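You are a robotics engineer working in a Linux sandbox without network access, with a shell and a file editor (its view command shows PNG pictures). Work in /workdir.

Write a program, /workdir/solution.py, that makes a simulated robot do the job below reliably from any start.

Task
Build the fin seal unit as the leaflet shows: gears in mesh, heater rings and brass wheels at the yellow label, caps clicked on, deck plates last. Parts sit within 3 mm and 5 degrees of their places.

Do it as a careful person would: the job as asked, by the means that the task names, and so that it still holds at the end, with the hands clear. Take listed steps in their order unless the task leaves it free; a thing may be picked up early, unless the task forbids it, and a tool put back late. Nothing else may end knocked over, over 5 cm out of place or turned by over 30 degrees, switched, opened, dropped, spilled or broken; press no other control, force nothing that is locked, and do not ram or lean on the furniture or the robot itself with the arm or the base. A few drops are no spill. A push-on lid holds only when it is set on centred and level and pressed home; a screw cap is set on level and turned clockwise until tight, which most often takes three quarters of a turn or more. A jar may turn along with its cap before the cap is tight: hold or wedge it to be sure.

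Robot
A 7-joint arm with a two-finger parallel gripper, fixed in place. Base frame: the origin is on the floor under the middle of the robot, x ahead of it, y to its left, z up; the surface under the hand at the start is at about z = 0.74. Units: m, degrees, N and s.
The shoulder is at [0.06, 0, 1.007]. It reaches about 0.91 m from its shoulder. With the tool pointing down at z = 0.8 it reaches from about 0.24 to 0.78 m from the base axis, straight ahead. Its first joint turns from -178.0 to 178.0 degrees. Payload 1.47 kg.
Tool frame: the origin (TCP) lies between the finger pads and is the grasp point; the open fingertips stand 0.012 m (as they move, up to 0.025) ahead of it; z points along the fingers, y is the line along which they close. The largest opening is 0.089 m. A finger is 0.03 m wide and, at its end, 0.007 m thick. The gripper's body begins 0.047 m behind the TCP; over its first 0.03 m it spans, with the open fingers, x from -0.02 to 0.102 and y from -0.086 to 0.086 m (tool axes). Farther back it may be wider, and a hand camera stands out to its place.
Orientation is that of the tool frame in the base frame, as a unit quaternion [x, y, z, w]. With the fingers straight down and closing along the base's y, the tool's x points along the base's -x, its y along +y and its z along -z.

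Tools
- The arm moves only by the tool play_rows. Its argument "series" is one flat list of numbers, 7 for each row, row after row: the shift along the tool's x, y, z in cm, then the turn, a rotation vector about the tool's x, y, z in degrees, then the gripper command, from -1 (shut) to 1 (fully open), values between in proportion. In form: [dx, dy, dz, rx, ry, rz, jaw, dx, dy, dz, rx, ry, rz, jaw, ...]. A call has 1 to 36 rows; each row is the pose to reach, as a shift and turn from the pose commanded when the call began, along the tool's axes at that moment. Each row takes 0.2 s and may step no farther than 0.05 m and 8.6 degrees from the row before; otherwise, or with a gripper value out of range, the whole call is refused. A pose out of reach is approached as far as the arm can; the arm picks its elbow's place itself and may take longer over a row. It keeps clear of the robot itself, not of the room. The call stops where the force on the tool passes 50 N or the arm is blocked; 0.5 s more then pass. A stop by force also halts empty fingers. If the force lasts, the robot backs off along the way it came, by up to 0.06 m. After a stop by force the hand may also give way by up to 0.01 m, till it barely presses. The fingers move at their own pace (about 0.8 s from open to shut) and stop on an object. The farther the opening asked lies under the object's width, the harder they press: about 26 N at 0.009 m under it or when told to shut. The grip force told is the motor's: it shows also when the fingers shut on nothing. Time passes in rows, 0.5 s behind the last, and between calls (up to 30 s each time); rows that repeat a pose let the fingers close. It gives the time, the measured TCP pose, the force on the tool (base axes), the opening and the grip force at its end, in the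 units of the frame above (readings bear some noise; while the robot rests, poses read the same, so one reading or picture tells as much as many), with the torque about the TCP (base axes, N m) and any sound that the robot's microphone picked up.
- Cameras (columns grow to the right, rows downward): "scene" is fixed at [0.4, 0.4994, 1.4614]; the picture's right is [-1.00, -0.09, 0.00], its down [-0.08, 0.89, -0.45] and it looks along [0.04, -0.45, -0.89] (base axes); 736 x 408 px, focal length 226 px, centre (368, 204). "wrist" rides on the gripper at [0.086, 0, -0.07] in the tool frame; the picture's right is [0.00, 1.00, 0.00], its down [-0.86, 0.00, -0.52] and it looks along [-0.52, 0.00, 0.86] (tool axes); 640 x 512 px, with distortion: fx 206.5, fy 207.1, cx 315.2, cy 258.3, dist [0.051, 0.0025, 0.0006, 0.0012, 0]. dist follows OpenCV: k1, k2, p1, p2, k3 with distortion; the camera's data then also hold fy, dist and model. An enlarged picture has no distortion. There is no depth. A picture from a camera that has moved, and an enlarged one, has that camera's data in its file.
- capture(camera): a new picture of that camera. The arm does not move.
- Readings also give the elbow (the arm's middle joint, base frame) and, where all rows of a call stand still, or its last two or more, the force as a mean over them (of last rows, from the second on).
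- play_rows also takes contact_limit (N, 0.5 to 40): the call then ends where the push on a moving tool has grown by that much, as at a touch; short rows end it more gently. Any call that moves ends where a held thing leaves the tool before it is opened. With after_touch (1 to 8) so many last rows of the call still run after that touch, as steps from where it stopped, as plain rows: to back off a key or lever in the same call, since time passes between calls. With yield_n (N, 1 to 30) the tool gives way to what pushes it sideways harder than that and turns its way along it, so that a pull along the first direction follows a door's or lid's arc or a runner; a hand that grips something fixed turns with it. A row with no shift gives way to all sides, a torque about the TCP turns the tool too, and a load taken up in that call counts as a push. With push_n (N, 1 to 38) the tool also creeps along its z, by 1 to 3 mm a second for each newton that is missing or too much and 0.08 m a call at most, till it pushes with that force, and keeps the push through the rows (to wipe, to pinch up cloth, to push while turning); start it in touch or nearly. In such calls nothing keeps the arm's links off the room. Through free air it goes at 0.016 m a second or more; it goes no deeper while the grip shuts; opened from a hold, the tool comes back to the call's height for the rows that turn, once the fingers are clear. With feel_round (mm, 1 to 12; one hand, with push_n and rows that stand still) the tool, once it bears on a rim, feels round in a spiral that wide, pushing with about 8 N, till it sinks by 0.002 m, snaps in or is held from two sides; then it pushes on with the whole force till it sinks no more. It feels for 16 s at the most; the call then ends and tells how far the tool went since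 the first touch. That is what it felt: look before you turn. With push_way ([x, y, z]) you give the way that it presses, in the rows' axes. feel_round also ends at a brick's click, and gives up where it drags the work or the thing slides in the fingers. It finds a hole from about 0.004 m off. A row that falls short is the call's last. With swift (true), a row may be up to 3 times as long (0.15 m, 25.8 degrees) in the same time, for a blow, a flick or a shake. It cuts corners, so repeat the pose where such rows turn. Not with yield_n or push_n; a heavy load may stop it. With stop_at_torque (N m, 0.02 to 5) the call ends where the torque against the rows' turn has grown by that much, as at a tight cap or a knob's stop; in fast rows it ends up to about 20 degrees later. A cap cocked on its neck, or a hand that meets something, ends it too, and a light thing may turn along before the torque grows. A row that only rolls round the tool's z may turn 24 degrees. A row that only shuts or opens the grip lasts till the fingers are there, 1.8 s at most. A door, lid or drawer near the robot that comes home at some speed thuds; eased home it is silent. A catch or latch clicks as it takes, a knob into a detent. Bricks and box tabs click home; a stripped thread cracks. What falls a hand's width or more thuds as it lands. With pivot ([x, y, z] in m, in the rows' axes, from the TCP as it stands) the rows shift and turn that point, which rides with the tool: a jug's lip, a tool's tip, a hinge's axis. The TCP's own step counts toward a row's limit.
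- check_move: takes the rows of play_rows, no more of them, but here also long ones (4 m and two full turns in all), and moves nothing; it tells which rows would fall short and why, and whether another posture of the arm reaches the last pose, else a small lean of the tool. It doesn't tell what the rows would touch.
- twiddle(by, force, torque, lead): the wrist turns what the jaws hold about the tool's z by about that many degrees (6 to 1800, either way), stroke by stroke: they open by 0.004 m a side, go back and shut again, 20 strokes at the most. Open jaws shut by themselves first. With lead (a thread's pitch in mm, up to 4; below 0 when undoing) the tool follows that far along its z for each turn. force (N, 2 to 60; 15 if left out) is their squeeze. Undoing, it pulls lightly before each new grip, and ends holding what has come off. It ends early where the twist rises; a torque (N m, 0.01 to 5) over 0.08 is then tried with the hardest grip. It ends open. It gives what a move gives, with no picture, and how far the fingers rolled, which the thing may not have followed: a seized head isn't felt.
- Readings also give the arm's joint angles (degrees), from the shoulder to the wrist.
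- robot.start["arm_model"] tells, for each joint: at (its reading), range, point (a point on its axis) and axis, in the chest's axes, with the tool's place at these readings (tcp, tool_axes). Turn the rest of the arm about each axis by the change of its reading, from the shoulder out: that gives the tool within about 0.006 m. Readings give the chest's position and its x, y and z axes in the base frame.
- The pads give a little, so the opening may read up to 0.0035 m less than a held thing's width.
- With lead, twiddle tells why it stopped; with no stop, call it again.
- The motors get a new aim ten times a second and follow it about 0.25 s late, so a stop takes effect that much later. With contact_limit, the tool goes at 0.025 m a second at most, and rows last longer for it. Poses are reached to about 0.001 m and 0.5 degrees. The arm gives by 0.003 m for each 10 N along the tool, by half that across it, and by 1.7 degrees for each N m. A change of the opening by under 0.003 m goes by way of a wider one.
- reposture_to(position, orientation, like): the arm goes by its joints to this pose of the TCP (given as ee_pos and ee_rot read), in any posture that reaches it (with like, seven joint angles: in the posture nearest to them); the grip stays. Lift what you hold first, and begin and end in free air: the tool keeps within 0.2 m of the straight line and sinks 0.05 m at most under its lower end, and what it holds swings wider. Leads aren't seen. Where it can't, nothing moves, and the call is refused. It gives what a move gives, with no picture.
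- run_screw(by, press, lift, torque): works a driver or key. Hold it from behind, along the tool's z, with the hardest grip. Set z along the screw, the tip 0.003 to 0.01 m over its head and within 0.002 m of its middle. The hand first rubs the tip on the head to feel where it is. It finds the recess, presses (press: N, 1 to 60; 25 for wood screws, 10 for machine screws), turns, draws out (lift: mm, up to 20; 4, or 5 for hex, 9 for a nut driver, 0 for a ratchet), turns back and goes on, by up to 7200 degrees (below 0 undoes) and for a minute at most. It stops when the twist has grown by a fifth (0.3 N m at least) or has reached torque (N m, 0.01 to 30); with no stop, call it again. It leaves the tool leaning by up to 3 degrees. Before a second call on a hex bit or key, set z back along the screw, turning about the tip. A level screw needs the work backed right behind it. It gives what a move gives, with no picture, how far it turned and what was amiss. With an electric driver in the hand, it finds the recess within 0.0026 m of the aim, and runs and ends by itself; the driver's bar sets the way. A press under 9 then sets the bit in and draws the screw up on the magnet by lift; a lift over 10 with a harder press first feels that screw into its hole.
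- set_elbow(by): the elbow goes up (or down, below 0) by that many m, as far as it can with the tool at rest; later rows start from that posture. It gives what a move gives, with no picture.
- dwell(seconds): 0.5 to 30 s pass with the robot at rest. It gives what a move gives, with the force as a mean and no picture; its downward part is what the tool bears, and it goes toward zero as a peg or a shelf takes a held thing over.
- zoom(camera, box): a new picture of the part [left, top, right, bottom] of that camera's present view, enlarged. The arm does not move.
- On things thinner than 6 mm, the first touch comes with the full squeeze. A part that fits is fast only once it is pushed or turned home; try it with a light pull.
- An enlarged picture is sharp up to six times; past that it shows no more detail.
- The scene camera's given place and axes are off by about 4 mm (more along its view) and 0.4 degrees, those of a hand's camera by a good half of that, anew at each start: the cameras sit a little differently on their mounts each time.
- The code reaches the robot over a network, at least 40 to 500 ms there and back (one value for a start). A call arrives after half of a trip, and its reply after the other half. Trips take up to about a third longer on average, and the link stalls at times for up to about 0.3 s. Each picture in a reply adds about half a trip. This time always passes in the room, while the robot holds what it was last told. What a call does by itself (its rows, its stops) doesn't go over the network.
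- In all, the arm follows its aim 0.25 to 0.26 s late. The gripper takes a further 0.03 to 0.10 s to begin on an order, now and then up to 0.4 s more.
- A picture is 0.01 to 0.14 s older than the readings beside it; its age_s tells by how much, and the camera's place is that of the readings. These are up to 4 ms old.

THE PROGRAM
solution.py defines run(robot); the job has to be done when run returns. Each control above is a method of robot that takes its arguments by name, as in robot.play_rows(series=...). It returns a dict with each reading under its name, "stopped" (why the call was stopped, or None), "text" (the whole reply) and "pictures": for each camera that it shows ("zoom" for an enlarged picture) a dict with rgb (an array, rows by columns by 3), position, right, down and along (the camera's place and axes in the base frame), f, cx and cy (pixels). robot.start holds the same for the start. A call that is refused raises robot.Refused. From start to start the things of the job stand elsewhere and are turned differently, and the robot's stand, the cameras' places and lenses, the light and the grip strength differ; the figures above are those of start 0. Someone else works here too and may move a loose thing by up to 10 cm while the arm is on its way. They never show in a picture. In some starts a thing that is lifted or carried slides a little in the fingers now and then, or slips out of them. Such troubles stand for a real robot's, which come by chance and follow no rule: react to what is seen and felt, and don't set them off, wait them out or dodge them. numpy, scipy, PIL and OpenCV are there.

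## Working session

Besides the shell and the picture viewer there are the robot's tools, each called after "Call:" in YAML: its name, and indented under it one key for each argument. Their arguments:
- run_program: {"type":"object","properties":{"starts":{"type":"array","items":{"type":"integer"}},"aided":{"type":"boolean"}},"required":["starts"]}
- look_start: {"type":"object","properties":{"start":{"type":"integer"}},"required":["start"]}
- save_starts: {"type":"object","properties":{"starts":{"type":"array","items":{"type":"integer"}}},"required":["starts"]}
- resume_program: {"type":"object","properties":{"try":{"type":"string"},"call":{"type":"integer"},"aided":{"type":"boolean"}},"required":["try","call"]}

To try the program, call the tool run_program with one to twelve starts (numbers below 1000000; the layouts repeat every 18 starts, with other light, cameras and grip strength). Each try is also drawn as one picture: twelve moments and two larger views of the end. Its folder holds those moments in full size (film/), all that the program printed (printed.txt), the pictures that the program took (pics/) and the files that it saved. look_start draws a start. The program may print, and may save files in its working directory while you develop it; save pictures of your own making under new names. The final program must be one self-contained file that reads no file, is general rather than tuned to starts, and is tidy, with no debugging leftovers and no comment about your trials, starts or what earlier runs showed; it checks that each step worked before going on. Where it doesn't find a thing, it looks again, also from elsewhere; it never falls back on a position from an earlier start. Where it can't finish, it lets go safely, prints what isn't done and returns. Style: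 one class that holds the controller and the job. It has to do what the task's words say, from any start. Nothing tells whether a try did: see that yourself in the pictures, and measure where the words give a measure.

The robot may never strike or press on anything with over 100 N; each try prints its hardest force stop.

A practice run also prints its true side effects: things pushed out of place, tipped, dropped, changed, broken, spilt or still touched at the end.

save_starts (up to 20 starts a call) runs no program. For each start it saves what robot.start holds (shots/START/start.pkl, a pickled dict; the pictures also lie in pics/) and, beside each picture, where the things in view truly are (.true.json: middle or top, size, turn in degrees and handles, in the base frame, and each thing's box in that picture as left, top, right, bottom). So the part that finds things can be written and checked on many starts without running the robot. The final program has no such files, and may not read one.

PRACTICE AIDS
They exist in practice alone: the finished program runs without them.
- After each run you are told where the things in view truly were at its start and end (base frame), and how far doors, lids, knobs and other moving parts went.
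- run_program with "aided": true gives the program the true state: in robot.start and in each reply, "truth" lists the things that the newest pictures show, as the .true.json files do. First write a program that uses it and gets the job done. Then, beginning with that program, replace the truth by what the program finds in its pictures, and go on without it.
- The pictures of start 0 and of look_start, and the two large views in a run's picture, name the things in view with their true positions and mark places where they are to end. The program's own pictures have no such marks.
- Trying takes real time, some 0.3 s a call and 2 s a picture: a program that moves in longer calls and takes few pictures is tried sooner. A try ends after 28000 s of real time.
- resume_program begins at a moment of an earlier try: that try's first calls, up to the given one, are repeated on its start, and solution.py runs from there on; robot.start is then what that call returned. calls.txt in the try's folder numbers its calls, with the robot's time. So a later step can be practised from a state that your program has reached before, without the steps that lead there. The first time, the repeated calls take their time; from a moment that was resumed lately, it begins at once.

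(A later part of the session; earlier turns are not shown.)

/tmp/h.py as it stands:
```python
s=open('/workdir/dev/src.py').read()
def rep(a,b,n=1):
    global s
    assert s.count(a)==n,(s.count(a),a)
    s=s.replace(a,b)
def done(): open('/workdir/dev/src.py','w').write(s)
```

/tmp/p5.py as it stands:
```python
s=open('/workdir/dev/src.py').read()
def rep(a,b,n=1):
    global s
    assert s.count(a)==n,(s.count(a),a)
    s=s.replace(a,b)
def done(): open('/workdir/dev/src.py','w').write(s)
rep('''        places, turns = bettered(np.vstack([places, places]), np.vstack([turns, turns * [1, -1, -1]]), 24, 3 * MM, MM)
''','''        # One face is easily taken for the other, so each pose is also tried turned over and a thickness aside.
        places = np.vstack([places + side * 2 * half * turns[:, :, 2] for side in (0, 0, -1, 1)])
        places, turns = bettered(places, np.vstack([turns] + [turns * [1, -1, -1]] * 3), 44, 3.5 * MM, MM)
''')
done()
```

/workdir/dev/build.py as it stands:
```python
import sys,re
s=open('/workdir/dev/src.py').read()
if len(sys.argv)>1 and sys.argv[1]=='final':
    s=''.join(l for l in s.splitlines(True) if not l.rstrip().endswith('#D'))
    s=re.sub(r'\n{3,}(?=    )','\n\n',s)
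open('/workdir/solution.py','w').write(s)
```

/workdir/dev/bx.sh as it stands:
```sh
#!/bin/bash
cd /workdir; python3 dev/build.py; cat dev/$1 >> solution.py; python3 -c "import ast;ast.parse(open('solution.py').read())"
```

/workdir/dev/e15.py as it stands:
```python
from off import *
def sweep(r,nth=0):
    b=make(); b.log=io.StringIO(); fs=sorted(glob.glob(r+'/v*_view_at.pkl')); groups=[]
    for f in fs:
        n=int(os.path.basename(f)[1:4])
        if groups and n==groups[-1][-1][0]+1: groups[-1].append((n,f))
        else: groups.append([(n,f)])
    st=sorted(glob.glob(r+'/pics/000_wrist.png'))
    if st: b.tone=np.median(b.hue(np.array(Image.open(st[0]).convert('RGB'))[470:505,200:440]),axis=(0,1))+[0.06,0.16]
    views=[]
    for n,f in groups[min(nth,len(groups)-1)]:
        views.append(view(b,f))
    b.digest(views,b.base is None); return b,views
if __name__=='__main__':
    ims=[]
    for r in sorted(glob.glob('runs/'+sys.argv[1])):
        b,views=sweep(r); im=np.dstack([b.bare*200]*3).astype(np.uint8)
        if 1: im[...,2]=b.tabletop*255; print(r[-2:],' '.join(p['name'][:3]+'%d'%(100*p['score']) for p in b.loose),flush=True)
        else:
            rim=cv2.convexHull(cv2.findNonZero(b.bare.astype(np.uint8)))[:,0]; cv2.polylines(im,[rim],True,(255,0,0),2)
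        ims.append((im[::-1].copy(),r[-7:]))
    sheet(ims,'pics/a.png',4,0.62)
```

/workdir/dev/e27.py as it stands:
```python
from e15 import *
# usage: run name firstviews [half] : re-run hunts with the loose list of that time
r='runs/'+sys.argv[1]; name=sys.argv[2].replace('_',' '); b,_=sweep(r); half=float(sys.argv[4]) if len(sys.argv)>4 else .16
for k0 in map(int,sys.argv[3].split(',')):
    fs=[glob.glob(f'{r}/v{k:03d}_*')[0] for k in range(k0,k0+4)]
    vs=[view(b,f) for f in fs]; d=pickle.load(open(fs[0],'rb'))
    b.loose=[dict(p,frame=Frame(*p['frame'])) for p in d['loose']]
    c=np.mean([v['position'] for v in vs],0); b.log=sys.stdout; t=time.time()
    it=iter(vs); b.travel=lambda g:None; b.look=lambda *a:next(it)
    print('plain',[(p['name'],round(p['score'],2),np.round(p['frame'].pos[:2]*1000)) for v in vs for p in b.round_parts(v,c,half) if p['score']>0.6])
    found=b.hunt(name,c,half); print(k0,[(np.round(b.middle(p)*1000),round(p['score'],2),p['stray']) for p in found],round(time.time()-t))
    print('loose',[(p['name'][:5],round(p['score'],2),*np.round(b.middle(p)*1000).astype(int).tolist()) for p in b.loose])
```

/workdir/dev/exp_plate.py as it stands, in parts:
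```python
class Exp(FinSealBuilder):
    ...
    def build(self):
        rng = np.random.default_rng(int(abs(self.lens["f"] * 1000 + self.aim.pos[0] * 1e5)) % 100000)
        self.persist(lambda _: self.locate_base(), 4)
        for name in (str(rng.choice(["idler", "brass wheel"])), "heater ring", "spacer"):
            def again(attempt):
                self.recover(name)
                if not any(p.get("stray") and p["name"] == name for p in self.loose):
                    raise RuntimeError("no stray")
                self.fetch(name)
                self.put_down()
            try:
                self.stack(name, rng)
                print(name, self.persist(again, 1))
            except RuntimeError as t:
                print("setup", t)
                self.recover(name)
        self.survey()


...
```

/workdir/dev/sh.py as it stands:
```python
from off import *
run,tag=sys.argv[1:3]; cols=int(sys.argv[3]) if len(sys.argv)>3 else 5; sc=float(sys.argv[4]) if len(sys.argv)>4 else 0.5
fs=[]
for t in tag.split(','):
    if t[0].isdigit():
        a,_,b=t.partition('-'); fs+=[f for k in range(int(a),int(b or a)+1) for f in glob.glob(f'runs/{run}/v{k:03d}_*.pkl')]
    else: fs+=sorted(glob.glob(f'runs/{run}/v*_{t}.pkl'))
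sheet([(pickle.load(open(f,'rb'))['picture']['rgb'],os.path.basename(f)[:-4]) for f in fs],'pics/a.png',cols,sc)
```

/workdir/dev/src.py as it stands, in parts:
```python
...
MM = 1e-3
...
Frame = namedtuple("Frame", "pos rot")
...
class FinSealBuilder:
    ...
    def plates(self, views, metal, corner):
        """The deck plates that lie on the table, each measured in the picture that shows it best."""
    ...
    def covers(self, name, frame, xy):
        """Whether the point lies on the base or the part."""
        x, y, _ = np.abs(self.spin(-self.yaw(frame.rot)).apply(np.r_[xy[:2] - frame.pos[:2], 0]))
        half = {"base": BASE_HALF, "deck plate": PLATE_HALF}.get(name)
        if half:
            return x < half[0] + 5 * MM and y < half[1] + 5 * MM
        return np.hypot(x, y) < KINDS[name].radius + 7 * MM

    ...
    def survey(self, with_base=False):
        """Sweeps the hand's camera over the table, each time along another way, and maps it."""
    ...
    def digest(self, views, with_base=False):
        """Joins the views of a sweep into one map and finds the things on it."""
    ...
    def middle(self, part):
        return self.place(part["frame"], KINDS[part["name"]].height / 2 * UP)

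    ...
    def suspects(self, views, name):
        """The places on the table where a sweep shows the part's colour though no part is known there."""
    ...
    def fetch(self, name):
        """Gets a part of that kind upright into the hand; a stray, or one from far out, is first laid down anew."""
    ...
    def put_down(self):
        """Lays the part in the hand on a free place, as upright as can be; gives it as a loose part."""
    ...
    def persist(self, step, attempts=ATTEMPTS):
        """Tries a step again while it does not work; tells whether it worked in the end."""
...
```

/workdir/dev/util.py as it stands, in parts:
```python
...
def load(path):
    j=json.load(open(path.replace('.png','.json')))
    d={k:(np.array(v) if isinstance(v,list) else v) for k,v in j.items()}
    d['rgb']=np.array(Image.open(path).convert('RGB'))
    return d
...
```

View /workdir/pics/a.png

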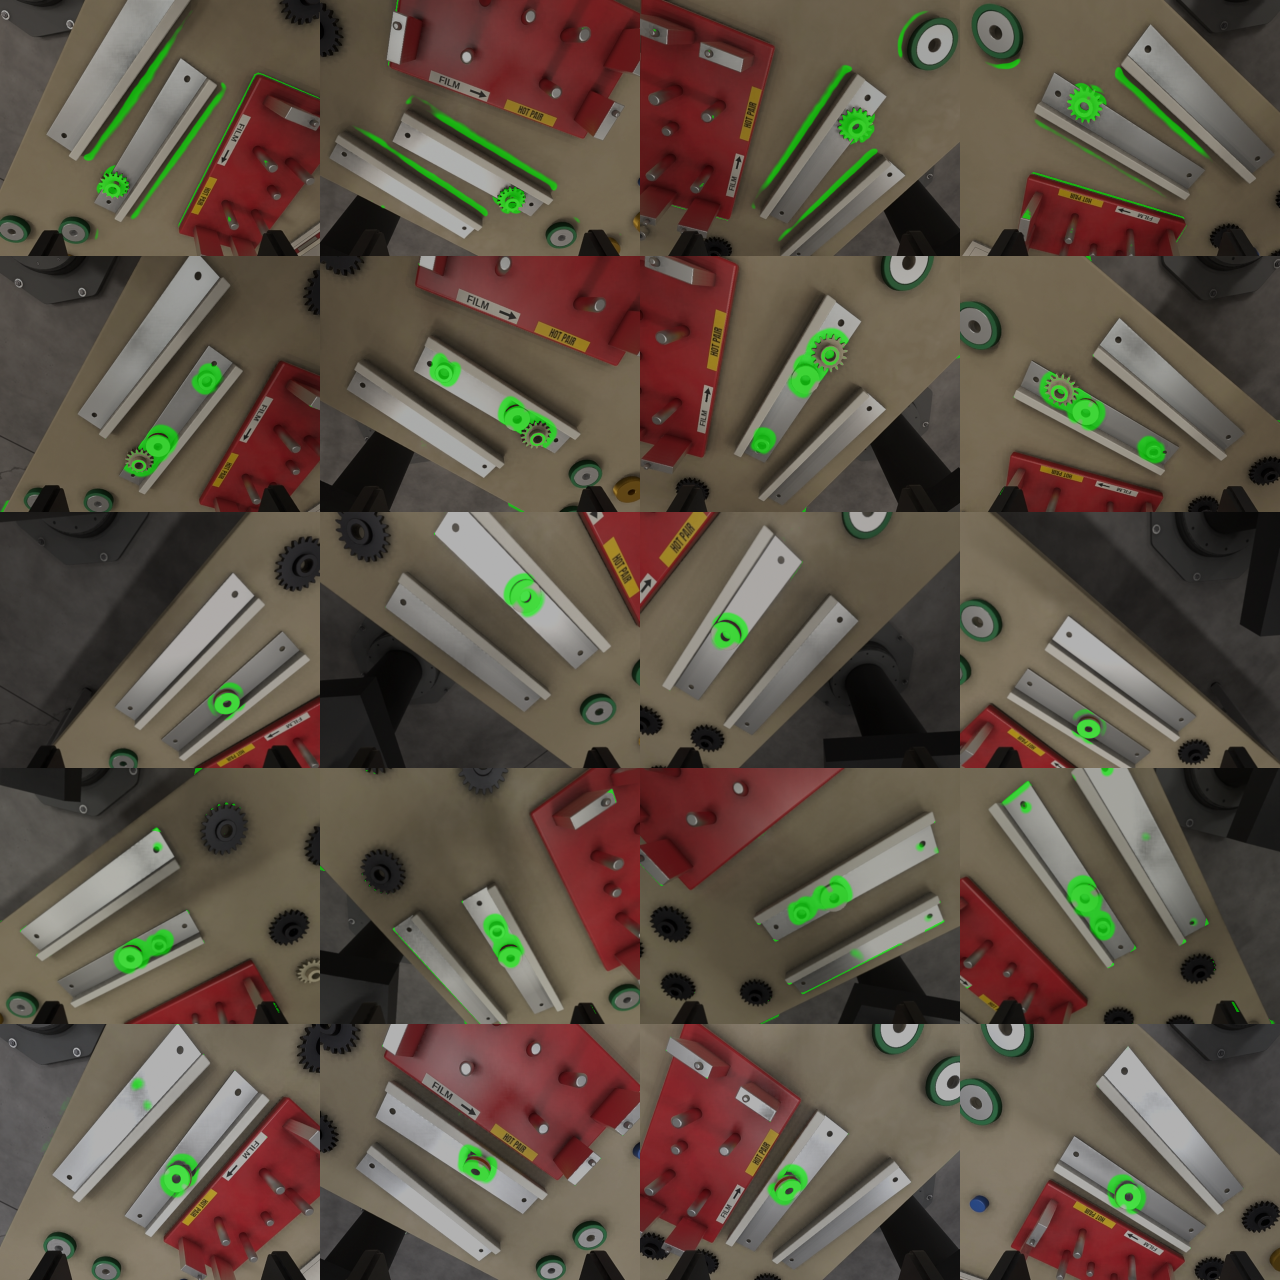

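```bash
cd /workdir; (for a in "034_start1050 idler 18" "034_start1050 heater_ring 27" "034_start1050 spacer 33" "034_start1049 heater_ring 32" "034_start1049 brass_wheel 18"; do echo "== $a"; python3 dev/e27.py $a | grep -v -e ^plain -e ^loose; done > /tmp/o1.txt 2>&1 &  for a in "034_start1051 heater_ring 26" "034_start1051 spacer 32" "034_start1052 heater_ring 30" "034_start1052 spacer 36"; do echo "== $a"; python3 dev/e27.py $a | grep -v -e ^plain -e ^loose; done > /tmp/o2.txt 2>&1; wait); cat /tmp/o1.txt /tmp/o2.txt | cut -c1-170; grep -h DROP runs/034*/log.txt
```

```text
== 034_start1050 idler 18
[0s p0] lying idler 0.8225382 0.705 0.55 [ 511.21 -154.82  754.84] lean 0.315 True sunk 0.0
[0s p0] lying idler 0.5220959 -0.023 0.385 [468.39 -30.14 757.87] lean 122.116 True sunk 0.0
[0s p0] lying idler 0.51282364 -0.039 0.383 [464.59 -80.48 757.39] lean 121.91 True sunk 0.0
[0s p0] lying idler 0.4740286 -0.114 0.377 [ 462.2  -116.98  758.23] lean 122.171 True sunk 0.0
18 [(array([ 511., -155.,  755.]), 1, np.True_)] 22
== 034_start1050 heater_ring 27
[0s p0] lying heater ring 0.8498959 0.685 0.649 [ 516.44 -113.92  752.22] lean 4.614 True sunk 0.0
[0s p0] lying heater ring 0.6316255 0.25 0.275 [ 526.88 -155.27  765.34] lean 63.283 True sunk 0.0
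[0s p0] lying heater ring 0.42878592 -0.016 0.656 [ 516.81 -113.86  751.91] lean 1.595 True sunk 0.0
[0s p0] lying heater ring 0.40103942 -0.016 0.657 [ 516.83 -113.91  751.86] lean 1.617 True sunk 0.0
27 [(array([ 516., -114.,  752.]), 1, np.True_)] 24
== 034_start1050 spacer 33
[0s p0] lying spacer 0.99215376 0.876 0.257 [ 517.94 -109.96  755.98] lean 37.949 True sunk 0.0
[0s p0] lying spacer 0.9898347 0.737 0.622 [512.45  -1.73 751.68] lean 1.167 True sunk 0.0
[0s p0] lying spacer 0.8672843 0.276 0.559 [ 510.54 -154.31  757.02] lean 6.566 True sunk 0.0
[0s p0] lying spacer 0.763542 0.302 0.271 [ 513.68 -118.8   755.85] lean 34.109 True sunk 0.0
33 [(array([512.,  -2., 752.]), 1, np.True_), (array([ 511., -154.,  757.]), 0.95, np.True_)] 29
== 034_start1049 heater_ring 32
[0s p0] lying heater ring 0.83913624 0.612 0.661 [400.75 335.43 752.09] lean 1.082 True sunk 0.0
[0s p0] lying heater ring 0.37327197 -0.025 0.663 [400.6  335.11 752.27] lean 1.398 True sunk 0.0
32 [(array([401., 335., 752.]), 1, np.True_)] 11
== 034_start1049 brass_wheel 18
[0s p0] lying brass wheel 0.7856751 0.37 0.254 [329.86 288.1  762.16] lean 57.65 True sunk 0.005
[0s p0] lying brass wheel 0.7258721 0.539 0.609 [383.9  344.95 751.32] lean 0.98 True sunk 0.0
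[0s p0] lying brass wheel 0.6304104 0.027 0.285 [350.35 280.76 780.55] lean 84.999 True sunk 0.0
[0s p0] lying brass wheel 0.61790425 0.001 0.275 [324.2  305.95 781.03] lean 85.138 True sunk 0.0
18 [(array([330., 288., 762.]), 0.48, np.True_), (array([384., 345., 751.]), 1, np.True_)] 19
== 034_start1051 heater_ring 26
[0s p0] lying heater ring 0.8580484 0.678 0.559 [338.89 317.38 752.38] lean 5.11 True sunk 0.0
[0s p0] lying heater ring 0.4618317 -0.013 0.562 [339.37 317.66 752.06] lean 2.815 True sunk 0.0
[0s p0] lying heater ring 0.35068986 -0.013 0.562 [339.16 317.74 752.01] lean 3.592 True sunk 0.0
26 [(array([339., 317., 752.]), 1, np.True_)] 23
== 034_start1051 spacer 32
[0s p0] lying spacer 0.99109745 0.734 0.564 [309.28 354.36 752.48] lean 3.186 True sunk 0.0
[0s p0] lying spacer 0.9822 0.834 0.325 [342.56 327.72 766.49] lean 63.247 True sunk 0.0
[0s p0] lying spacer 0.8231909 0.648 0.205 [323.48 331.39 752.63] lean 65.099 True sunk 0.0
[0s p0] lying spacer 0.72567344 0.42 0.212 [341.26 312.16 752.73] lean 47.737 True sunk 0.0
32 [(array([309., 354., 752.]), 1, np.True_), (array([343., 328., 766.]), 0.69, np.True_)] 28
== 034_start1052 heater_ring 30
[0s p0] lying heater ring 0.82585067 0.658 0.63 [536.98 -62.08 759.78] lean 31.615 True sunk 0.0
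[0s p0] lying heater ring 0.5024582 -0.021 0.637 [536.72 -61.76 759.61] lean 28.856 True sunk 0.0
[0s p0] lying heater ring 0.48859775 -0.021 0.635 [536.68 -61.75 759.66] lean 28.929 True sunk 0.0
[0s p0] lying heater ring 0.35161418 -0.021 0.638 [536.83 -61.6  759.61] lean 30.143 True sunk 0.0
30 [(array([537., -62., 760.]), 1, np.True_)] 29
== 034_start1052 spacer 36
[0s p0] lying spacer 0.9911475 0.732 0.614 [449.83  31.44 752.06] lean 1.235 True sunk 0.0
[0s p0] lying spacer 0.986338 0.803 0.278 [535.75 -66.71 762.43] lean 57.462 True sunk 0.0
[0s p0] lying spacer 0.921647 0.722 0.265 [533.77 -44.3  753.69] lean 57.792 True sunk 0.0
[0s p0] lying spacer 0.69287753 0.374 0.329 [551.83 -41.84 765.21] lean 57.397 True sunk 0.0
36 [(array([450.,  31., 752.]), 1, np.True_), (array([536., -67., 762.]), 0.61, np.True_), (array([552., -42., 765.]), 0.6, np.True_)] 26
[67s p13] DROP brass wheel on [383.42 342.6  762.27] None
[227s p31] DROP heater ring on [401.41 334.57 762.27] None
[266s p37] DROP spacer on [405.05 334.68 762.27] None
[96s p17] DROP idler on [ 512.1  -153.87  762.48] None
[176s p26] DROP heater ring on [ 514.62 -113.7   762.48] None
[215s p32] DROP spacer on [509.8   -2.18 762.48] None
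[76s p14] DROP brass wheel on [322.22 329.6  762.09] None
[184s p25] DROP heater ring on [340.81 320.28 762.09] None
[225s p31] DROP spacer on [312.19 357.35 762.09] None
[74s p14] DROP brass wheel on [525.1  -30.15 762.92] None
[209s p29] DROP heater ring on [532.11 -60.22 762.92] None
[255s p35] DROP spacer on [451.18  36.12 762.92] None
```

```bash
cd /workdir; cat /tmp/h.py - > /tmp/p4.py <<'E'
rep('''            elif thing == name or shiny or (maps[name]''','''            elif (thing, name) == ("deck plate", "brass wheel"):
                explained = np.maximum(explained, mask * (1 - maps["label"]))
            elif thing == name or shiny or (maps[name]''')
done()
E
python3 /tmp/p4.py; cat > dev/e32.py <<'E'
from e15 import *
for r in sys.argv[1:]:
    for nth in (0,9):
        b,vs=sweep('runs/'+r,nth)
        last=sorted(glob.glob('runs/'+r+'/v*_hunt.pkl'))[0]; d=pickle.load(open(last,'rb')); b.mount=d['mount']; b.table=d['table']; b.base=Frame(*d['base']); b.loose=[]; b.digest(vs)
        print(r,nth,[np.round(p['frame'].pos[:2]*1000).astype(int).tolist() for p in b.loose if p['name']=='deck plate'])
        for name in ('idler','heater ring','spacer','brass wheel'):
            b.log=io.StringIO(); b.suspects(vs,name); print('   ',name,' '.join(b.log.getvalue().split())[16:150])
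E
(python3 dev/e32.py 034_start1049 034_start1050 > /tmp/o1.txt 2>&1; python3 dev/e27.py 034_start1049 brass_wheel 18 | grep -v -e ^plain -e ^loose >> /tmp/o1.txt) & python3 dev/e32.py 034_start1051 034_start1052 > /tmp/o2.txt 2>&1;  python3 dev/e27.py 034_start1051 brass_wheel 15 | grep -v -e ^plain -e ^loose >> /tmp/o2.txt; wait; cat /tmp/o1.txt /tmp/o2.txt | cut -c1-170
```

```text
034_start1049 0 [[337, 270], [408, 337]]
    idler  [[ 0.46 284.2 263.9 749.87]]
    heater ring  []
    spacer  []
    brass wheel  []
034_start1049 9 [[408, 337], [337, 271]]
    idler  [[ 0.44 792.2 495.9 749.87]]
    heater ring  [[ 0.9 400.2 339.9 749.87]]
    spacer  [[ 1. 400.2 335.9 749.87]]
    brass wheel  [[ 0.6 392.2 343.9 749.87]]
034_start1050 0 [[520, -84], [432, -26]]
    idler  [[ 0.46 644.2 -360.1 750.08] [ 0.61 564.2 -124.1 750.08] [ 0.6 472.2 -96.1 750.08] [ 0.46 752.2 -12.1 750.08]]
    heater ring  []
    spacer  []
    brass wheel  []
034_start1050 9 [[434, -25], [521, -84]]
    idler  [[ 0.86 508.2 -156.1 750.08] [ 0.38 780.2 -100.1 750.08]]
    heater ring  [[ 0.88 516.2 -104.1 750.08] [ 0.8 508.2 3.9 750.08]]
    spacer  [[ 0.99 516.2 -104.1 750.08] [ 0.98 508.2 3.9 750.08] [ 0.38 588.2 311.9 750.08]]
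    brass wheel  [[ 0.69 516.2 -108.1 750.08] [ 0.6 508.2 3.9 750.08]]
[0s p0] lying brass wheel 0.9119746 0.862 0.603 [383.75 344.95 752.  ] lean 1.604 True sunk 0.0
18 [(array([384., 345., 752.]), 1, np.True_)] 6
034_start1051 0 [[355, 311], [273, 259]]
    idler  [[ 0.43 504.2 171.9 749.69] [ 0.53 200.2 271.9 749.69] [ 0.41 568.2 307.9 749.69] [ 0.5 448.2 703.9 749.69]]
    heater ring  [[ 0.55 336.2 171.9 749.69] [ 0.41 240.2 263.9 749.69] [ 0.62 556.2 771.9 749.69]]
    spacer  [[ 0.74 340.2 175.9 749.69] [ 0.59 240.2 259.9 749.69] [ 0.52 556.2 775.9 749.69]]
    brass wheel  []
034_start1051 9 [[353, 311], [266, 254]]
    idler  [[ 0.39 552.2 111.9 749.69] [ 0.56 328.2 259.9 749.69] [ 0.42 744.2 371.9 749.69] [ 0.39 560.2 391.9 749.69]]
    heater ring  [[ 0.88 332.2 323.9 749.69] [ 0.44 196.2 327.9 749.69]]
    spacer  [[ 0.99 336.2 319.9 749.69] [ 0.56 196.2 331.9 749.69] [ 0.35 428.2 663.9 749.69]]
    brass wheel  [[ 0.68 332.2 323.9 749.69]]
034_start1052 0 [[442, -52], [539, -45]]
    idler  [[ 0.39 472.2 -144.1 750.52] [ 0.39 384.2 147.9 750.52]]
    heater ring  []
    spacer  [[ 0.36 536.2 -0.1 750.52]]
    brass wheel  []
034_start1052 9 [[442, -51], [538, -45]]
    idler  []
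    heater ring  [[ 0.71 448.2 23.9 750.52] [ 0.4 960.2 127.9 750.52]]
    spacer  [[ 0.37 384.2 -220.1 750.52] [ 0.92 536.2 -84.1 750.52] [ 0.98 448.2 27.9 750.52] [ 0.46 960.2 127.9 750.52]]
    brass wheel  [[ 0.41 544.2 -64.1 750.52]]
[0s p0] lying brass wheel 0.8630534 0.807 0.632 [317.37 325.55 751.71] lean 1.264 True sunk 0.0
15 [(array([317., 326., 752.]), 1, np.True_)] 5
```

```bash
cd /workdir; cat dev/exp_rec.py; python3 - <<'E'
s=open('/workdir/dev/exp_plate.py').read()
s=s.replace('''        self.survey()
''','''        self.persist(lambda _: (self.fetch("deck plate"), self.put_down()), 1)
''')
open('/workdir/dev/exp_plate.py','w').write(s)
E
dev/bx.sh exp_plate.py && echo ok
```

```text
ODDS = {"cap": 0.7, "spacer": 0.8, "heater ring": 0.4, "idler": 0.3, "steel gear": 0.25, "deck plate": 0.2}


class Exp(FinSealBuilder):
    def __init__(self, robot):
        super().__init__(robot)
        self.rng = np.random.default_rng(int(abs(self.lens["f"] * 1000 + self.aim.pos[0] * 1e5)) % 100000)
        self.seen = set()

    def install(self, slot):
        rng = self.rng
        if slot not in self.seen and rng.random() < ODDS.get(slot.name, 0.25):
            self.seen.add(slot)
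            goal, unit = self.raised(self.choose_pose(slot)), rng.random() < 0.45
            self.rise_clear()
            path = self.arc(self.aim, goal)
            n = len(path) - 1 - int(rng.integers(0, 3)) if unit else int(rng.integers(0, max(len(path) - 4, 1)))
            n = max(n, 1)
            self.play(path[:n], 0.048)
            self.held, series, last = None, [], self.aim
            for i, pose in enumerate((path[n:] + [goal] * 3)[:3]):
                w = 2 * (KINDS[slot.name].grip + 0.006) / FULL_OPENING - 1
                series += [*100 * self.local(self.aim, pose.pos), *(self.aim.rot.inv() * pose.rot).as_rotvec(degrees=True), w]
                last = pose
            self.state = self.robot.play_rows(series=[float(x) for x in series])
            self.aim, self.focus = last, path[min(n, len(path) - 1)].pos
            self.note("DROP", slot.name, unit, self.local(self.base, self.focus) * 1000, self.state.get("heard"))
            raise RuntimeError("dropped on purpose")
        self.seen.add(slot)
        super().install(slot)


def run(robot):
    Exp(robot).build()
ok
```

Call:
run_program:
  starts: [1053,1054,1055,1056,1057]
  aided: true

```text
start 1053: the program ran to its end; ended at 492 s after 224 calls; force stops 0; side effects: none; picture: runs/036_start1053/film.png
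truly, at the start (base frame, m): fin seal base middle [0.729, -0.055, 0.783], turned -98.0 degrees; steel gear middle [0.542, 0.146, 0.749], turned 179.0 degrees; plain spacer middle [0.478, 0.352, 0.747], turned 166.0 degrees; green pulling wheel middle [0.483, -0.253, 0.746], turned -129.0 degrees; steel gear middle [0.515, 0.265, 0.749], turned -96.0 degrees; plain spacer middle [0.498, 0.205, 0.747], turned -50.0 degrees; green pulling wheel middle [0.606, -0.277, 0.746], turned -159.0 degrees; steel gear middle [0.644, 0.144, 0.749], turned 59.0 degrees; heater ring middle [0.514, -0.505, 0.747], turned 89.0 degrees; brass sealing wheel middle [0.485, -0.361, 0.746], turned 75.0 degrees; steel gear middle [0.641, 0.251, 0.749], turned -131.0 degrees; heater ring middle [0.664, -0.551, 0.747], turned -155.0 degrees; brass sealing wheel middle [0.608, -0.384, 0.746], turned -144.0 degrees; nylon idler gear middle [0.792, 0.164, 0.749], turned 81.0 degrees; deck plate middle [0.483, -0.042, 0.75], turned -83.0 degrees; deck plate middle [0.579, -0.086, 0.75], turned -92.0 degrees
truly, at the end (base frame, m): fin seal base middle [0.729, -0.055, 0.783], turned -98.0 degrees; steel gear middle [0.542, 0.146, 0.749], turned 179.0 degrees; plain spacer middle [0.498, 0.346, 0.747], turned -110.0 degrees; green pulling wheel middle [0.483, -0.253, 0.746], turned -129.0 degrees; steel gear middle [0.515, 0.265, 0.749], turned -96.0 degrees; plain spacer middle [0.498, 0.205, 0.747], turned -50.0 degrees; green pulling wheel middle [0.606, -0.277, 0.746], turned -159.0 degrees; steel gear middle [0.644, 0.144, 0.749], turned 59.0 degrees; heater ring middle [0.539, -0.455, 0.747], turned -159.0 degrees; brass sealing wheel middle [0.485, -0.361, 0.746], turned 75.0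 degrees; steel gear middle [0.641, 0.251, 0.749], turned -131.0 degrees; heater ring middle [0.664, -0.551, 0.747], turned -155.0 degrees; brass sealing wheel middle [0.608, -0.384, 0.746], turned -144.0 degrees; nylon idler gear middle [0.604, 0.408, 0.749], turned -150.0 degrees; deck plate middle [0.493, -0.04, 0.75], turned -95.0 degrees; deck plate middle [0.579, -0.086, 0.75], turned -93.0 degrees
idler True
heater ring True
Attempt 1: the spacer slipped out of the fingers.
spacer False

start 1054: the program ran to its end; ended at 484 s after 211 calls; force stops 0; side effects: none; picture: runs/036_start1054/film.png
truly, at the start (base frame, m): fin seal base middle [0.639, -0.012, 0.783], turned 82.0 degrees; steel gear middle [0.416, 0.196, 0.749], turned 106.0 degrees; plain spacer middle [0.386, 0.274, 0.747], turned 20.0 degrees; green pulling wheel middle [0.406, -0.27, 0.746], turned -47.0 degrees; steel gear middle [0.462, 0.408, 0.749], turned -105.0 degrees; plain spacer middle [0.501, 0.245, 0.747], turned -143.0 degrees; green pulling wheel middle [0.527, -0.197, 0.746], turned -79.0 degrees; steel gear middle [0.571, 0.195, 0.749], turned 66.0 degrees; heater ring middle [0.386, -0.422, 0.747], turned -122.0 degrees; brass sealing wheel middle [0.458, -0.357, 0.746], turned 72.0 degrees; steel gear middle [0.599, 0.35, 0.749], turned 30.0 degrees; heater ring middle [0.533, -0.398, 0.747], turned -73.0 degrees; brass sealing wheel middle [0.607, -0.358, 0.746], turned -22.0 degrees; nylon idler gear middle [0.648, 0.169, 0.749], turned 91.0 degrees; deck plate middle [0.383, -0.007, 0.75], turned -94.0 degrees; deck plate middle [0.49, -0.009, 0.75], turned -92.0 degrees
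truly, at the end (base frame, m): fin seal base middle [0.639, -0.012, 0.783], turned 82.0 degrees; steel gear middle [0.416, 0.196, 0.749], turned 106.0 degrees; plain spacer middle [0.386, 0.274, 0.747], turned 20.0 degrees; green pulling wheel middle [0.406, -0.27, 0.746], turned -47.0 degrees; steel gear middle [0.462, 0.408, 0.749], turned -105.0 degrees; plain spacer middle [0.434, -0.187, 0.747], turned -86.0 degrees; green pulling wheel middle [0.527, -0.197, 0.746], turned -79.0 degrees; steel gear middle [0.571, 0.195, 0.749], turned 66.0 degrees; heater ring middle [0.484, -0.023, 0.752], turned 34.0 degrees; brass sealing wheel middle [0.458, -0.357, 0.746], turned 72.0 degrees; steel gear middle [0.599, 0.35, 0.749], turned 30.0 degrees; heater ring middle [0.533, -0.398, 0.747], turned -73.0 degrees; brass sealing wheel middle [0.401, 0.494, 0.746], turned 176.0 degrees; nylon idler gear middle [0.648, 0.169, 0.749], turned 91.0 degrees; deck plate middle [0.503, -0.511, 0.75], turned -179.0 degrees; deck plate middle [0.49, -0.009, 0.75], turned -92.0 degrees
brass wheel True
Attempt 1: the fingers met something beside the heater ring.
heater ring False
spacer True

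start 1055: the program ran to its end; ended at 497 s after 231 calls; force stops 0; side effects: none; picture: runs/036_start1055/film.png
truly, at the start (base frame, m): fin seal base middle [0.622, -0.109, 0.783], turned -92.0 degrees; steel gear middle [0.382, 0.099, 0.749], turned -28.0 degrees; plain spacer middle [0.422, 0.239, 0.747], turned 28.0 degrees; green pulling wheel middle [0.461, -0.291, 0.746], turned -19.0 degrees; steel gear middle [0.335, 0.218, 0.749], turned -50.0 degrees; plain spacer middle [0.766, 0.226, 0.747], turned -6.0 degrees; green pulling wheel middle [0.531, -0.288, 0.746], turned -92.0 degrees; steel gear middle [0.557, 0.077, 0.749], turned -79.0 degrees; heater ring middle [0.421, -0.524, 0.747], turned -89.0 degrees; brass sealing wheel middle [0.375, -0.346, 0.746], turned -39.0 degrees; steel gear middle [0.557, 0.182, 0.749], turned -72.0 degrees; heater ring middle [0.549, -0.472, 0.747], turned 81.0 degrees; brass sealing wheel middle [0.466, -0.376, 0.746], turned 49.0 degrees; nylon idler gear middle [0.709, 0.147, 0.749], turned -155.0 degrees; deck plate middle [0.399, -0.114, 0.75], turned -91.0 degrees; deck plate middle [0.475, -0.081, 0.75], turned -88.0 degrees
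truly, at the end (base frame, m): fin seal base middle [0.622, -0.109, 0.783], turned -92.0 degrees; steel gear middle [0.382, 0.099, 0.749], turned -28.0 degrees; plain spacer middle [0.481, 0.134, 0.747], turned 131.0 degrees; green pulling wheel middle [0.461, -0.291, 0.746], turned -19.0 degrees; steel gear middle [0.335, 0.218, 0.749], turned -50.0 degrees; plain spacer middle [0.766, 0.226, 0.747], turned -6.0 degrees; green pulling wheel middle [0.531, -0.288, 0.746], turned -92.0 degrees; steel gear middle [0.557, 0.077, 0.749], turned -79.0 degrees; heater ring middle [0.432, -0.468, 0.747], turned -156.0 degrees; brass sealing wheel middle [0.375, -0.346, 0.746], turned -39.0 degrees; steel gear middle [0.632, 0.128, 0.749], turned -77.0 degrees; heater ring middle [0.549, -0.472, 0.747], turned 81.0 degrees; brass sealing wheel middle [0.466, -0.376, 0.746], turned 49.0 degrees; nylon idler gear middle [0.571, -0.381, 0.749], turned -87.0 degrees; deck plate middle [0.399, -0.114, 0.75], turned -91.0 degrees; deck plate middle [0.566, 0.349, 0.75], turned -43.0 degrees
idler True
heater ring True
spacer True

start 1056: the program ran to its end; ended at 497 s after 229 calls; force stops 0; side effects: none; picture: runs/036_start1056/film.png
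truly, at the start (base frame, m): fin seal base middle [0.699, -0.207, 0.783], turned 88.0 degrees; steel gear middle [0.464, 0.052, 0.749], turned -38.0 degrees; plain spacer middle [0.69, 0.171, 0.747], turned -162.0 degrees; green pulling wheel middle [0.432, -0.337, 0.746], turned -16.0 degrees; steel gear middle [0.462, 0.207, 0.749], turned 108.0 degrees; plain spacer middle [0.51, 0.313, 0.747], turned 116.0 degrees; green pulling wheel middle [0.58, -0.35, 0.746], turned -90.0 degrees; steel gear middle [0.693, -0.014, 0.749], turned -157.0 degrees; heater ring middle [0.521, -0.61, 0.747], turned 143.0 degrees; brass sealing wheel middle [0.503, -0.471, 0.746], turned -157.0 degrees; steel gear middle [0.581, 0.09, 0.749], turned -92.0 degrees; heater ring middle [0.573, -0.419, 0.747], turned 72.0 degrees; brass sealing wheel middle [0.507, -0.332, 0.746], turned -82.0 degrees; nylon idler gear middle [0.653, 0.111, 0.749], turned -103.0 degrees; deck plate middle [0.427, -0.148, 0.75], turned -88.0 degrees; deck plate middle [0.54, -0.157, 0.75], turned -97.0 degrees
truly, at the end (base frame, m): fin seal base middle [0.699, -0.207, 0.783], turned 88.0 degrees; steel gear middle [0.464, 0.052, 0.749], turned -38.0 degrees; plain spacer middle [0.67, 0.098, 0.747], turned -60.0 degrees; green pulling wheel middle [0.432, -0.337, 0.746], turned -16.0 degrees; steel gear middle [0.462, 0.207, 0.749], turned 108.0 degrees; plain spacer middle [0.51, 0.313, 0.747], turned 116.0 degrees; green pulling wheel middle [0.58, -0.35, 0.746], turned -90.0 degrees; steel gear middle [0.693, -0.014, 0.749], turned -157.0 degrees; heater ring middle [0.521, -0.61, 0.747], turned 143.0 degrees; brass sealing wheel middle [0.503, -0.471, 0.746], turned -157.0 degrees; steel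 gear middle [0.581, 0.09, 0.749], turned -92.0 degrees; heater ring middle [0.451, -0.553, 0.747], turned 161.0 degrees; brass sealing wheel middle [0.507, -0.332, 0.746], turned -82.0 degrees; nylon idler gear middle [0.567, 0.189, 0.749], turned 22.0 degrees; deck plate middle [0.591, 0.381, 0.75], turned -14.0 degrees; deck plate middle [0.54, -0.157, 0.75], turned -97.0 degrees
idler True
heater ring True
spacer True

start 1057: the program ran to its end; ended at 475 s after 216 calls; force stops 0; side effects: fin collar is still touched; picture: runs/036_start1057/film.png
truly, at the start (base frame, m): fin seal base middle [0.696, -0.074, 0.783], turned -94.0 degrees; steel gear middle [0.506, 0.173, 0.749], turned 46.0 degrees; plain spacer middle [0.69, 0.216, 0.747], turned 171.0 degrees; green pulling wheel middle [0.505, -0.226, 0.746], turned 109.0 degrees; steel gear middle [0.471, 0.301, 0.749], turned -105.0 degrees; plain spacer middle [0.572, 0.455, 0.747], turned -84.0 degrees; green pulling wheel middle [0.642, -0.282, 0.746], turned -107.0 degrees; steel gear middle [0.62, 0.172, 0.749], turned -93.0 degrees; heater ring middle [0.569, -0.53, 0.747], turned -38.0 degrees; brass sealing wheel middle [0.519, -0.413, 0.746], turned -127.0 degrees; steel gear middle [0.606, 0.299, 0.749], turned 146.0 degrees; heater ring middle [0.684, -0.444, 0.747], turned 162.0 degrees; brass sealing wheel middle [0.61, -0.369, 0.746], turned -68.0 degrees; nylon idler gear middle [0.677, 0.106, 0.749], turned -180.0 degrees; deck plate middle [0.491, -0.011, 0.75], turned -95.0 degrees; deck plate middle [0.576, -0.05, 0.75], turned -90.0 degrees
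truly, at the end (base frame, m): fin seal base middle [0.696, -0.074, 0.783], turned -94.0 degrees; steel gear middle [0.506, 0.173, 0.749], turned 46.0 degrees; green pulling wheel middle [0.505, -0.226, 0.746], turned 109.0 degrees; steel gear middle [0.471, 0.301, 0.749], turned -105.0 degrees; plain spacer middle [0.576, -0.049, 0.752], turned 169.0 degrees; green pulling wheel middle [0.642, -0.282, 0.746], turned -107.0 degrees; steel gear middle [0.62, 0.172, 0.749], turned -93.0 degrees; heater ring middle [0.569, -0.53, 0.747], turned -38.0 degrees; brass sealing wheel middle [0.519, -0.413, 0.746], turned -127.0 degrees; steel gear middle [0.606, 0.299, 0.749], turned 146.0 degrees; heater ring middle [0.542, -0.325, 0.747], turned 92.0 degrees; brass sealing wheel middle [0.501, 0.406, 0.746], turned 120.0 degrees; deck plate middle [0.491, -0.011, 0.75], turned -95.0 degrees; deck plate middle [0.576, -0.05, 0.75], turned -90.0 degrees; shaft cap middle [0.729, -0.259, 0.747], turned 47.0 degrees; shaft cap middle [0.701, -0.366, 0.747], turned -162.0 degrees
brass wheel True
heater ring True
Attempt 1: the spacer is not where it was seen.
spacer False
Attempt 1: the fingers met something beside the deck plate.
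```

```bash
cd /workdir; sed -n '/DROP spacer/,$p' runs/036_start1057/log.txt | cut -c1-220; echo; sed -n '/DROP heater/,/TROUBLE/p' runs/036_start1054/log.txt | cut -c1-260; echo;  sed -n '/DROP spacer/,/TROUBLE/p' runs/036_start1053/log.txt | cut -c1-200
```

```text
[360s p46] DROP spacer on [575.21 -50.6  763.11] None
[375s p50] lying spacer 0.9895426 0.738 0.573 [575.29 -48.11 752.66] lean 9.768 True sunk 0.0
[375s p50] lying spacer 0.57768744 0.0 0.607 [575.53 -49.23 751.67] lean 0.924 True sunk 0.0
[375s p50] lying spacer 0.49675113 0.0 0.607 [575.65 -49.24 751.79] lean 1.477 True sunk 0.0
[375s p50] lying spacer 0.40607023 0.0 0.607 [575.54 -49.27 751.59] lean 1.004 True sunk 0.0
[401s p54] lying spacer 0.3128753 0.015 0.192 [544.42 -97.47 806.96] lean 77.583 True sunk 0.0
[417s p58] lying spacer 0.471987 0.236 0.366 [ 591.06 -121.    765.25] lean 67.179 True sunk 0.0
[417s p58] lying spacer 0.46885574 0.224 0.326 [ 561.31 -147.63  751.58] lean 68.712 True sunk 0.0
[417s p58] lying spacer 0.4604142 0.24 0.379 [590.98  40.75 765.51] lean 68.246 True sunk 0.0
[417s p58] lying spacer 0.44968215 0.233 0.3 [561.31  48.33 751.58] lean 67.322 True sunk 0.0
[417s p58] TROUBLE the spacer is not where it was seen
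[443s p62] lying deck plate 0.9554678 0.998 0.644 [576.41 -50.2  750.49] lean 0.195 False sunk 0.0
[443s p62] lying deck plate 0.9357554 0.92 0.678 [491.38 -11.08 750.42] lean 0.513 False sunk 0.0
[443s p62] grasp way [-84.44   0.  ] rating 6.379 r 0.519
[443s p62] finger room [13.61  6.61 31.6  28.69 15.54  7.83 36.66]
[443s p62] grasp way [-84.44   0.  ] rating 6.379 r 0.519
[466s p63] sight [('brass', 0.52, 483, -110), ('deck ', 0.9, 576, -50), ('deck ', 0.75, 491, -11)]
[466s p63] grasp way [-84.37   0.  ] rating 7.019 r 0.519
[472s p64] measured deck plate 0.946 [576.2  -50.3  739.71] -89.885 moved [-0.2  -0.05  0.  ]
[475s p64]    stopped: stopped in row 1: the force on the tool changed by as much as was asked; the commanded pose now lies on the row's line, as far along as the tool got heard None F [0.8, 0.2, 0.8] [595.6 -50.8 784.1]
[475s p64] TROUBLE the fingers met something beside the deck plate

[225s p29] DROP heater ring on [482.84 -22.4  762.64] None
[240s p33] lying heater ring 0.85408914 0.666 0.624 [483.43 -23.82 751.85] lean 5.577 True sunk 0.0
[240s p33] lying heater ring 0.48054555 -0.019 0.634 [484.41 -23.12 751.31] lean 5.512 True sunk 0.0
[240s p33] lying heater ring 0.39509553 -0.019 0.633 [484.38 -23.01 751.41] lean 5.56 True sunk 0.0
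[263s p37] lying heater ring 0.8080188 0.522 0.607 [483.75 -23.09 751.52] lean 1.742 True sunk 0.0
[263s p37] lying heater ring 0.40175524 -0.019 0.611 [483.78 -23.15 751.33] lean 1.903 True sunk 0.0
[263s p37] lying heater ring 0.3845635 -0.02 0.61 [483.82 -23.23 751.18] lean 0.956 True sunk 0.0
[263s p37] pinch 973 25.852 room 3.5 width 0.035 turn -88.206 x,y up [0. 0.] miss, gap [4.63 0.48]
[291s p37]    stopped: stopped in row 2: the force on the tool changed by as much as was asked; the commanded pose now lies on the row's line, as far along as the tool got heard None F [0.0, -0.2, 1.3] [483.8 -14.5 783.3] [-3.2, 10.6, 1.2, 138.9, -0.5, 30.0, 8
[291s p37] at stray [ 0.59  0.14 14.44] [-3.2, 10.6, 1.2, 138.9, -0.5, 30.0, 88.6]
[291s p38] TROUBLE the fingers met something beside the heater ring

[378s p46] DROP spacer on [479.38 -86.04 762.01] None
[393s p50] lying spacer 0.991894 0.73 0.582 [479.92 -86.61 751.07] lean 1.213 True sunk 0.0
[393s p50] lying spacer 0.5779708 0.0 0.583 [479.92 -86.58 751.08] lean 1.492 True sunk 0.0
[393s p50] lying spacer 0.5712656 0.0 0.583 [479.96 -86.51 750.65] lean 2.422 True sunk 0.0
[393s p50] lying spacer 0.47466785 0.0 0.584 [479.9  -86.53 750.88] lean 2.579 True sunk 0.0
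[418s p54] lying spacer 0.98847294 0.702 0.578 [479.85 -87.11 750.12] lean 0.563 True sunk 0.0
[418s p54] lying spacer 0.5401933 0.0 0.578 [479.84 -87.12 750.11] lean 0.211 True sunk 0.0
[418s p54] lying spacer 0.4942464 0.0 0.579 [479.85 -87.11 750.14] lean 0.096 True sunk 0.0
[418s p54] lying spacer 0.39194924 0.0 0.578 [479.83 -87.09 750.01] lean 0.119 True sunk 0.0
[418s p54] pinch 908 12.68 room 3.275 width 0.022 turn 7.159 x,y up [ 0.   -0.49] miss, gap [0.28 0.  ]
[446s p54] at stray [ 0.94 -0.35 -0.79] [15.2, 13.7, -26.2, 139.0, 13.3, 29.6, -17.0]
[447s p55] gripped 0.022 27.6 [-0.1, -0.2, 0.0] [0.0, -0.02, -0.02] [ 0.86 -0.04 -0.69]
[462s p55]    stopped: stopped in row 5: the force on the tool changed by as much as was asked; the commanded pose now lies on the row's line, as far along as the tool got heard None F [1.0, -0.3, 1.2
[462s p55] time_s: 462.0
ee_pos: [0.4897, 0.3454, 0.7785]
ee_rot: [0.92, 0.392, -0.001, 0.002]
wrist_force: [1.0, -0.3, 1.2]
moment: [-0.01, 0.01, 0.0]
width: 0.0
grasp_force: 22.5
joint angles: [41.8, 30.3, -3.2, 108.8, 2.2, 41.1, -8.8]
elbow: [0.2054, 0.1301, 1.2343]
joints allow a turn about the tool's z of: [220.0, -200.0]
chest position: [-0.0, -0.0001, 1.0071]
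chest axes: [[1.0, 0.0, 0.0], [0.0, 1.0, 0.0], [0.0, 0.0, 1.0]]
stopped in row 5: the force on the tool changed by as much as was asked; the commanded pose now lies on the row's line, as far along as the tool got
[462s p55] TROUBLE the spacer slipped out of the fingers
```

```bash
cd /workdir; python3 - <<'E'
import pickle,glob
for f in ('runs/036_start1057/v047_*','runs/036_start1057/v051_*','runs/036_start1054/v030_*','runs/036_start1054/v034_*','runs/036_start1054/v038_*'):
    d=pickle.load(open(glob.glob(f)[0],'rb')); print(f,[(p['frame'][0]*1000).round() for p in d['loose'] if p['name']=='deck plate'])
E
cat /tmp/h.py - > /tmp/p5.py <<'E'
rep('''            if part.get("stray") or on_table and not any(self.covers(*thing, xy) for thing in taken) and all(
                    np.linalg.norm(self.middle(part) - self.middle(other)) > 0.01 for other in kept):
                kept.append(part)
        self.loose = kept
''','''            if part.get("stray") or on_table and not (any(self.covers(*thing, xy) for thing in taken)
                                                      or self.coincides(part, kept, 0.01)):
                kept.append(part)
        self.loose = kept

    def coincides(self, part, others, within):
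        """Whether one of the others may be the same thing: it lies that near, and both are round or both plates."""
        return any(np.linalg.norm(self.middle(part) - self.middle(other)) < within
                   and (part["name"] == "deck plate") == (other["name"] == "deck plate") for other in others)
''')
rep('''        self.loose = [part for part in self.loose + plain
                      if all(np.linalg.norm(self.middle(part) - self.middle(new)) > 0.015 for new in found)]
''','''        self.loose = [part for part in self.loose + plain if not self.coincides(part, found, 0.015)]
''')
rep('''        def coincides(others, within):
            return any(np.linalg.norm(self.middle(part) - self.middle(other)) < within for other in others)

''','')
rep('if coincides(found, 0.015) or colour <= 0.2 and coincides(known, 8 * MM):','if self.coincides(part, found, 0.015) or colour <= 0.2 and self.coincides(part, known, 8 * MM):')
rep('and coincides(expected, 5 * MM):','and self.coincides(part, expected, 5 * MM):')
done()
E
python3 /tmp/p5.py; (python3 dev/e27.py 036_start1057 spacer 47 | grep -v ^plain | cut -c1-260 > /tmp/o1.txt &  python3 dev/e27.py 036_start1054 heater_ring 34 0.0575 | grep -v ^plain | cut -c1-260 > /tmp/o2.txt; wait); cat /tmp/o[12].txt; python3 dev/sh.py 036_start1054 34-38 5 0.45
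```

```text
runs/036_start1057/v047_* [array([577., -51., 740.]), array([492., -11., 740.])]
runs/036_start1057/v051_* [array([492., -11., 740.])]
runs/036_start1054/v030_* [array([490., -10., 739.]), array([382.,  -8., 739.])]
runs/036_start1054/v034_* [array([490., -10., 739.]), array([382.,  -8., 739.])]
runs/036_start1054/v038_* [array([382.,  -8., 739.])]
[0s p0] lying spacer 0.9887533 0.716 0.588 [575.3  -48.58 752.52] lean 6.001 True sunk 0.0
[0s p0] lying spacer 0.59315693 0.0 0.607 [575.58 -49.21 751.82] lean 0.955 True sunk 0.0
[0s p0] lying spacer 0.4965393 0.0 0.607 [575.64 -49.22 751.8 ] lean 0.913 True sunk 0.0
[0s p0] lying spacer 0.41679165 0.0 0.608 [575.54 -49.19 751.82] lean 0.704 True sunk 0.0
47 [(array([575., -49., 753.]), 1, np.True_)] 26
loose [('space', 1, 575, -49, 753), ('deck ', 0.9, 577, -51, 750), ('deck ', 0.88, 492, -11, 750), ('steel', 1.0, 506, 173, 749), ('steel', 1.0, 607, 300, 749), ('steel', 1.0, 473, 301, 749), ('steel', 1.0, 620, 172, 749), ('brass', 1.0, 501, 406, 746), ('bras
[0s p0] lying heater ring 0.8066678 0.521 0.609 [484.01 -23.08 751.36] lean 2.905 True sunk 0.0
[0s p0] lying heater ring 0.40015 -0.019 0.611 [483.75 -23.13 751.39] lean 2.236 True sunk 0.0
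[0s p0] lying heater ring 0.38409835 -0.019 0.611 [483.68 -23.13 751.39] lean 1.741 True sunk 0.0
34 [(array([484., -23., 751.]), 1, np.True_)] 24
loose [('heate', 1, 484, -23, 751), ('deck ', 0.9, 490, -10, 749), ('deck ', 0.85, 382, -8, 749), ('steel', 1.0, 572, 193, 749), ('steel', 1.0, 416, 196, 749), ('steel', 1.0, 600, 348, 749), ('steel', 1.0, 462, 408, 749), ('brass', 1.0, 400, 493, 746), ('brass
```

View /workdir/pics/a.png

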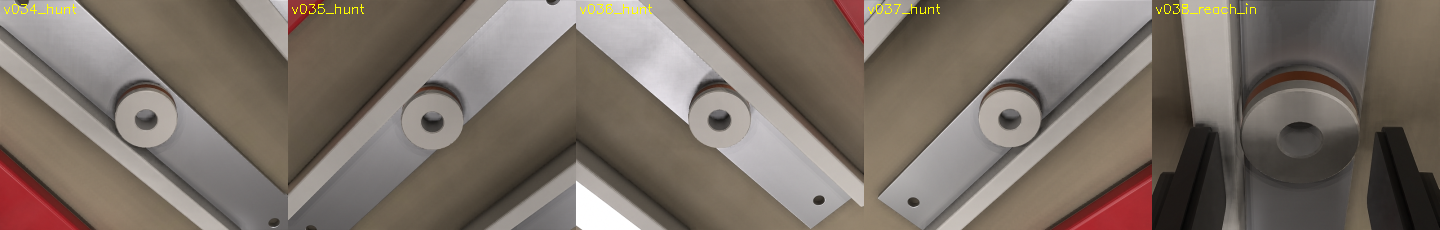

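```bash
cd /workdir; sed -e 's/^ODDS = .*/ODDS = {"deck plate": 1.0}/' -e 's/ODDS.get(slot.name, 0.25)/ODDS.get(slot.name, 0.0)/' dev/exp_rec.py > dev/exp_deck.py; dev/bx.sh exp_deck.py && echo ok; tail -32 solution.py | head -16
```

```text
ok

class Exp(FinSealBuilder):
    def __init__(self, robot):
        super().__init__(robot)
        self.rng = np.random.default_rng(int(abs(self.lens["f"] * 1000 + self.aim.pos[0] * 1e5)) % 100000)
        self.seen = set()

    def install(self, slot):
        rng = self.rng
        if slot not in self.seen and rng.random() < ODDS.get(slot.name, 0.0):
            self.seen.add(slot)
            goal, unit = self.raised(self.choose_pose(slot)), rng.random() < 0.45
            self.rise_clear()
            path = self.arc(self.aim, goal)
            n = len(path) - 1 - int(rng.integers(0, 3)) if unit else int(rng.integers(0, max(len(path) - 4, 1)))
            n = max(n, 1)
```

```bash
cd /workdir; sed -i -e 's/self.seen = set()/self.seen = []/' -e 's/if slot not in self.seen and/if self.seen.count(slot) < 2 and/' -e 's/self.seen.add(slot)/self.seen.append(slot)/' dev/exp_deck.py; dev/bx.sh exp_deck.py && echo ok
```

```text
ok
```

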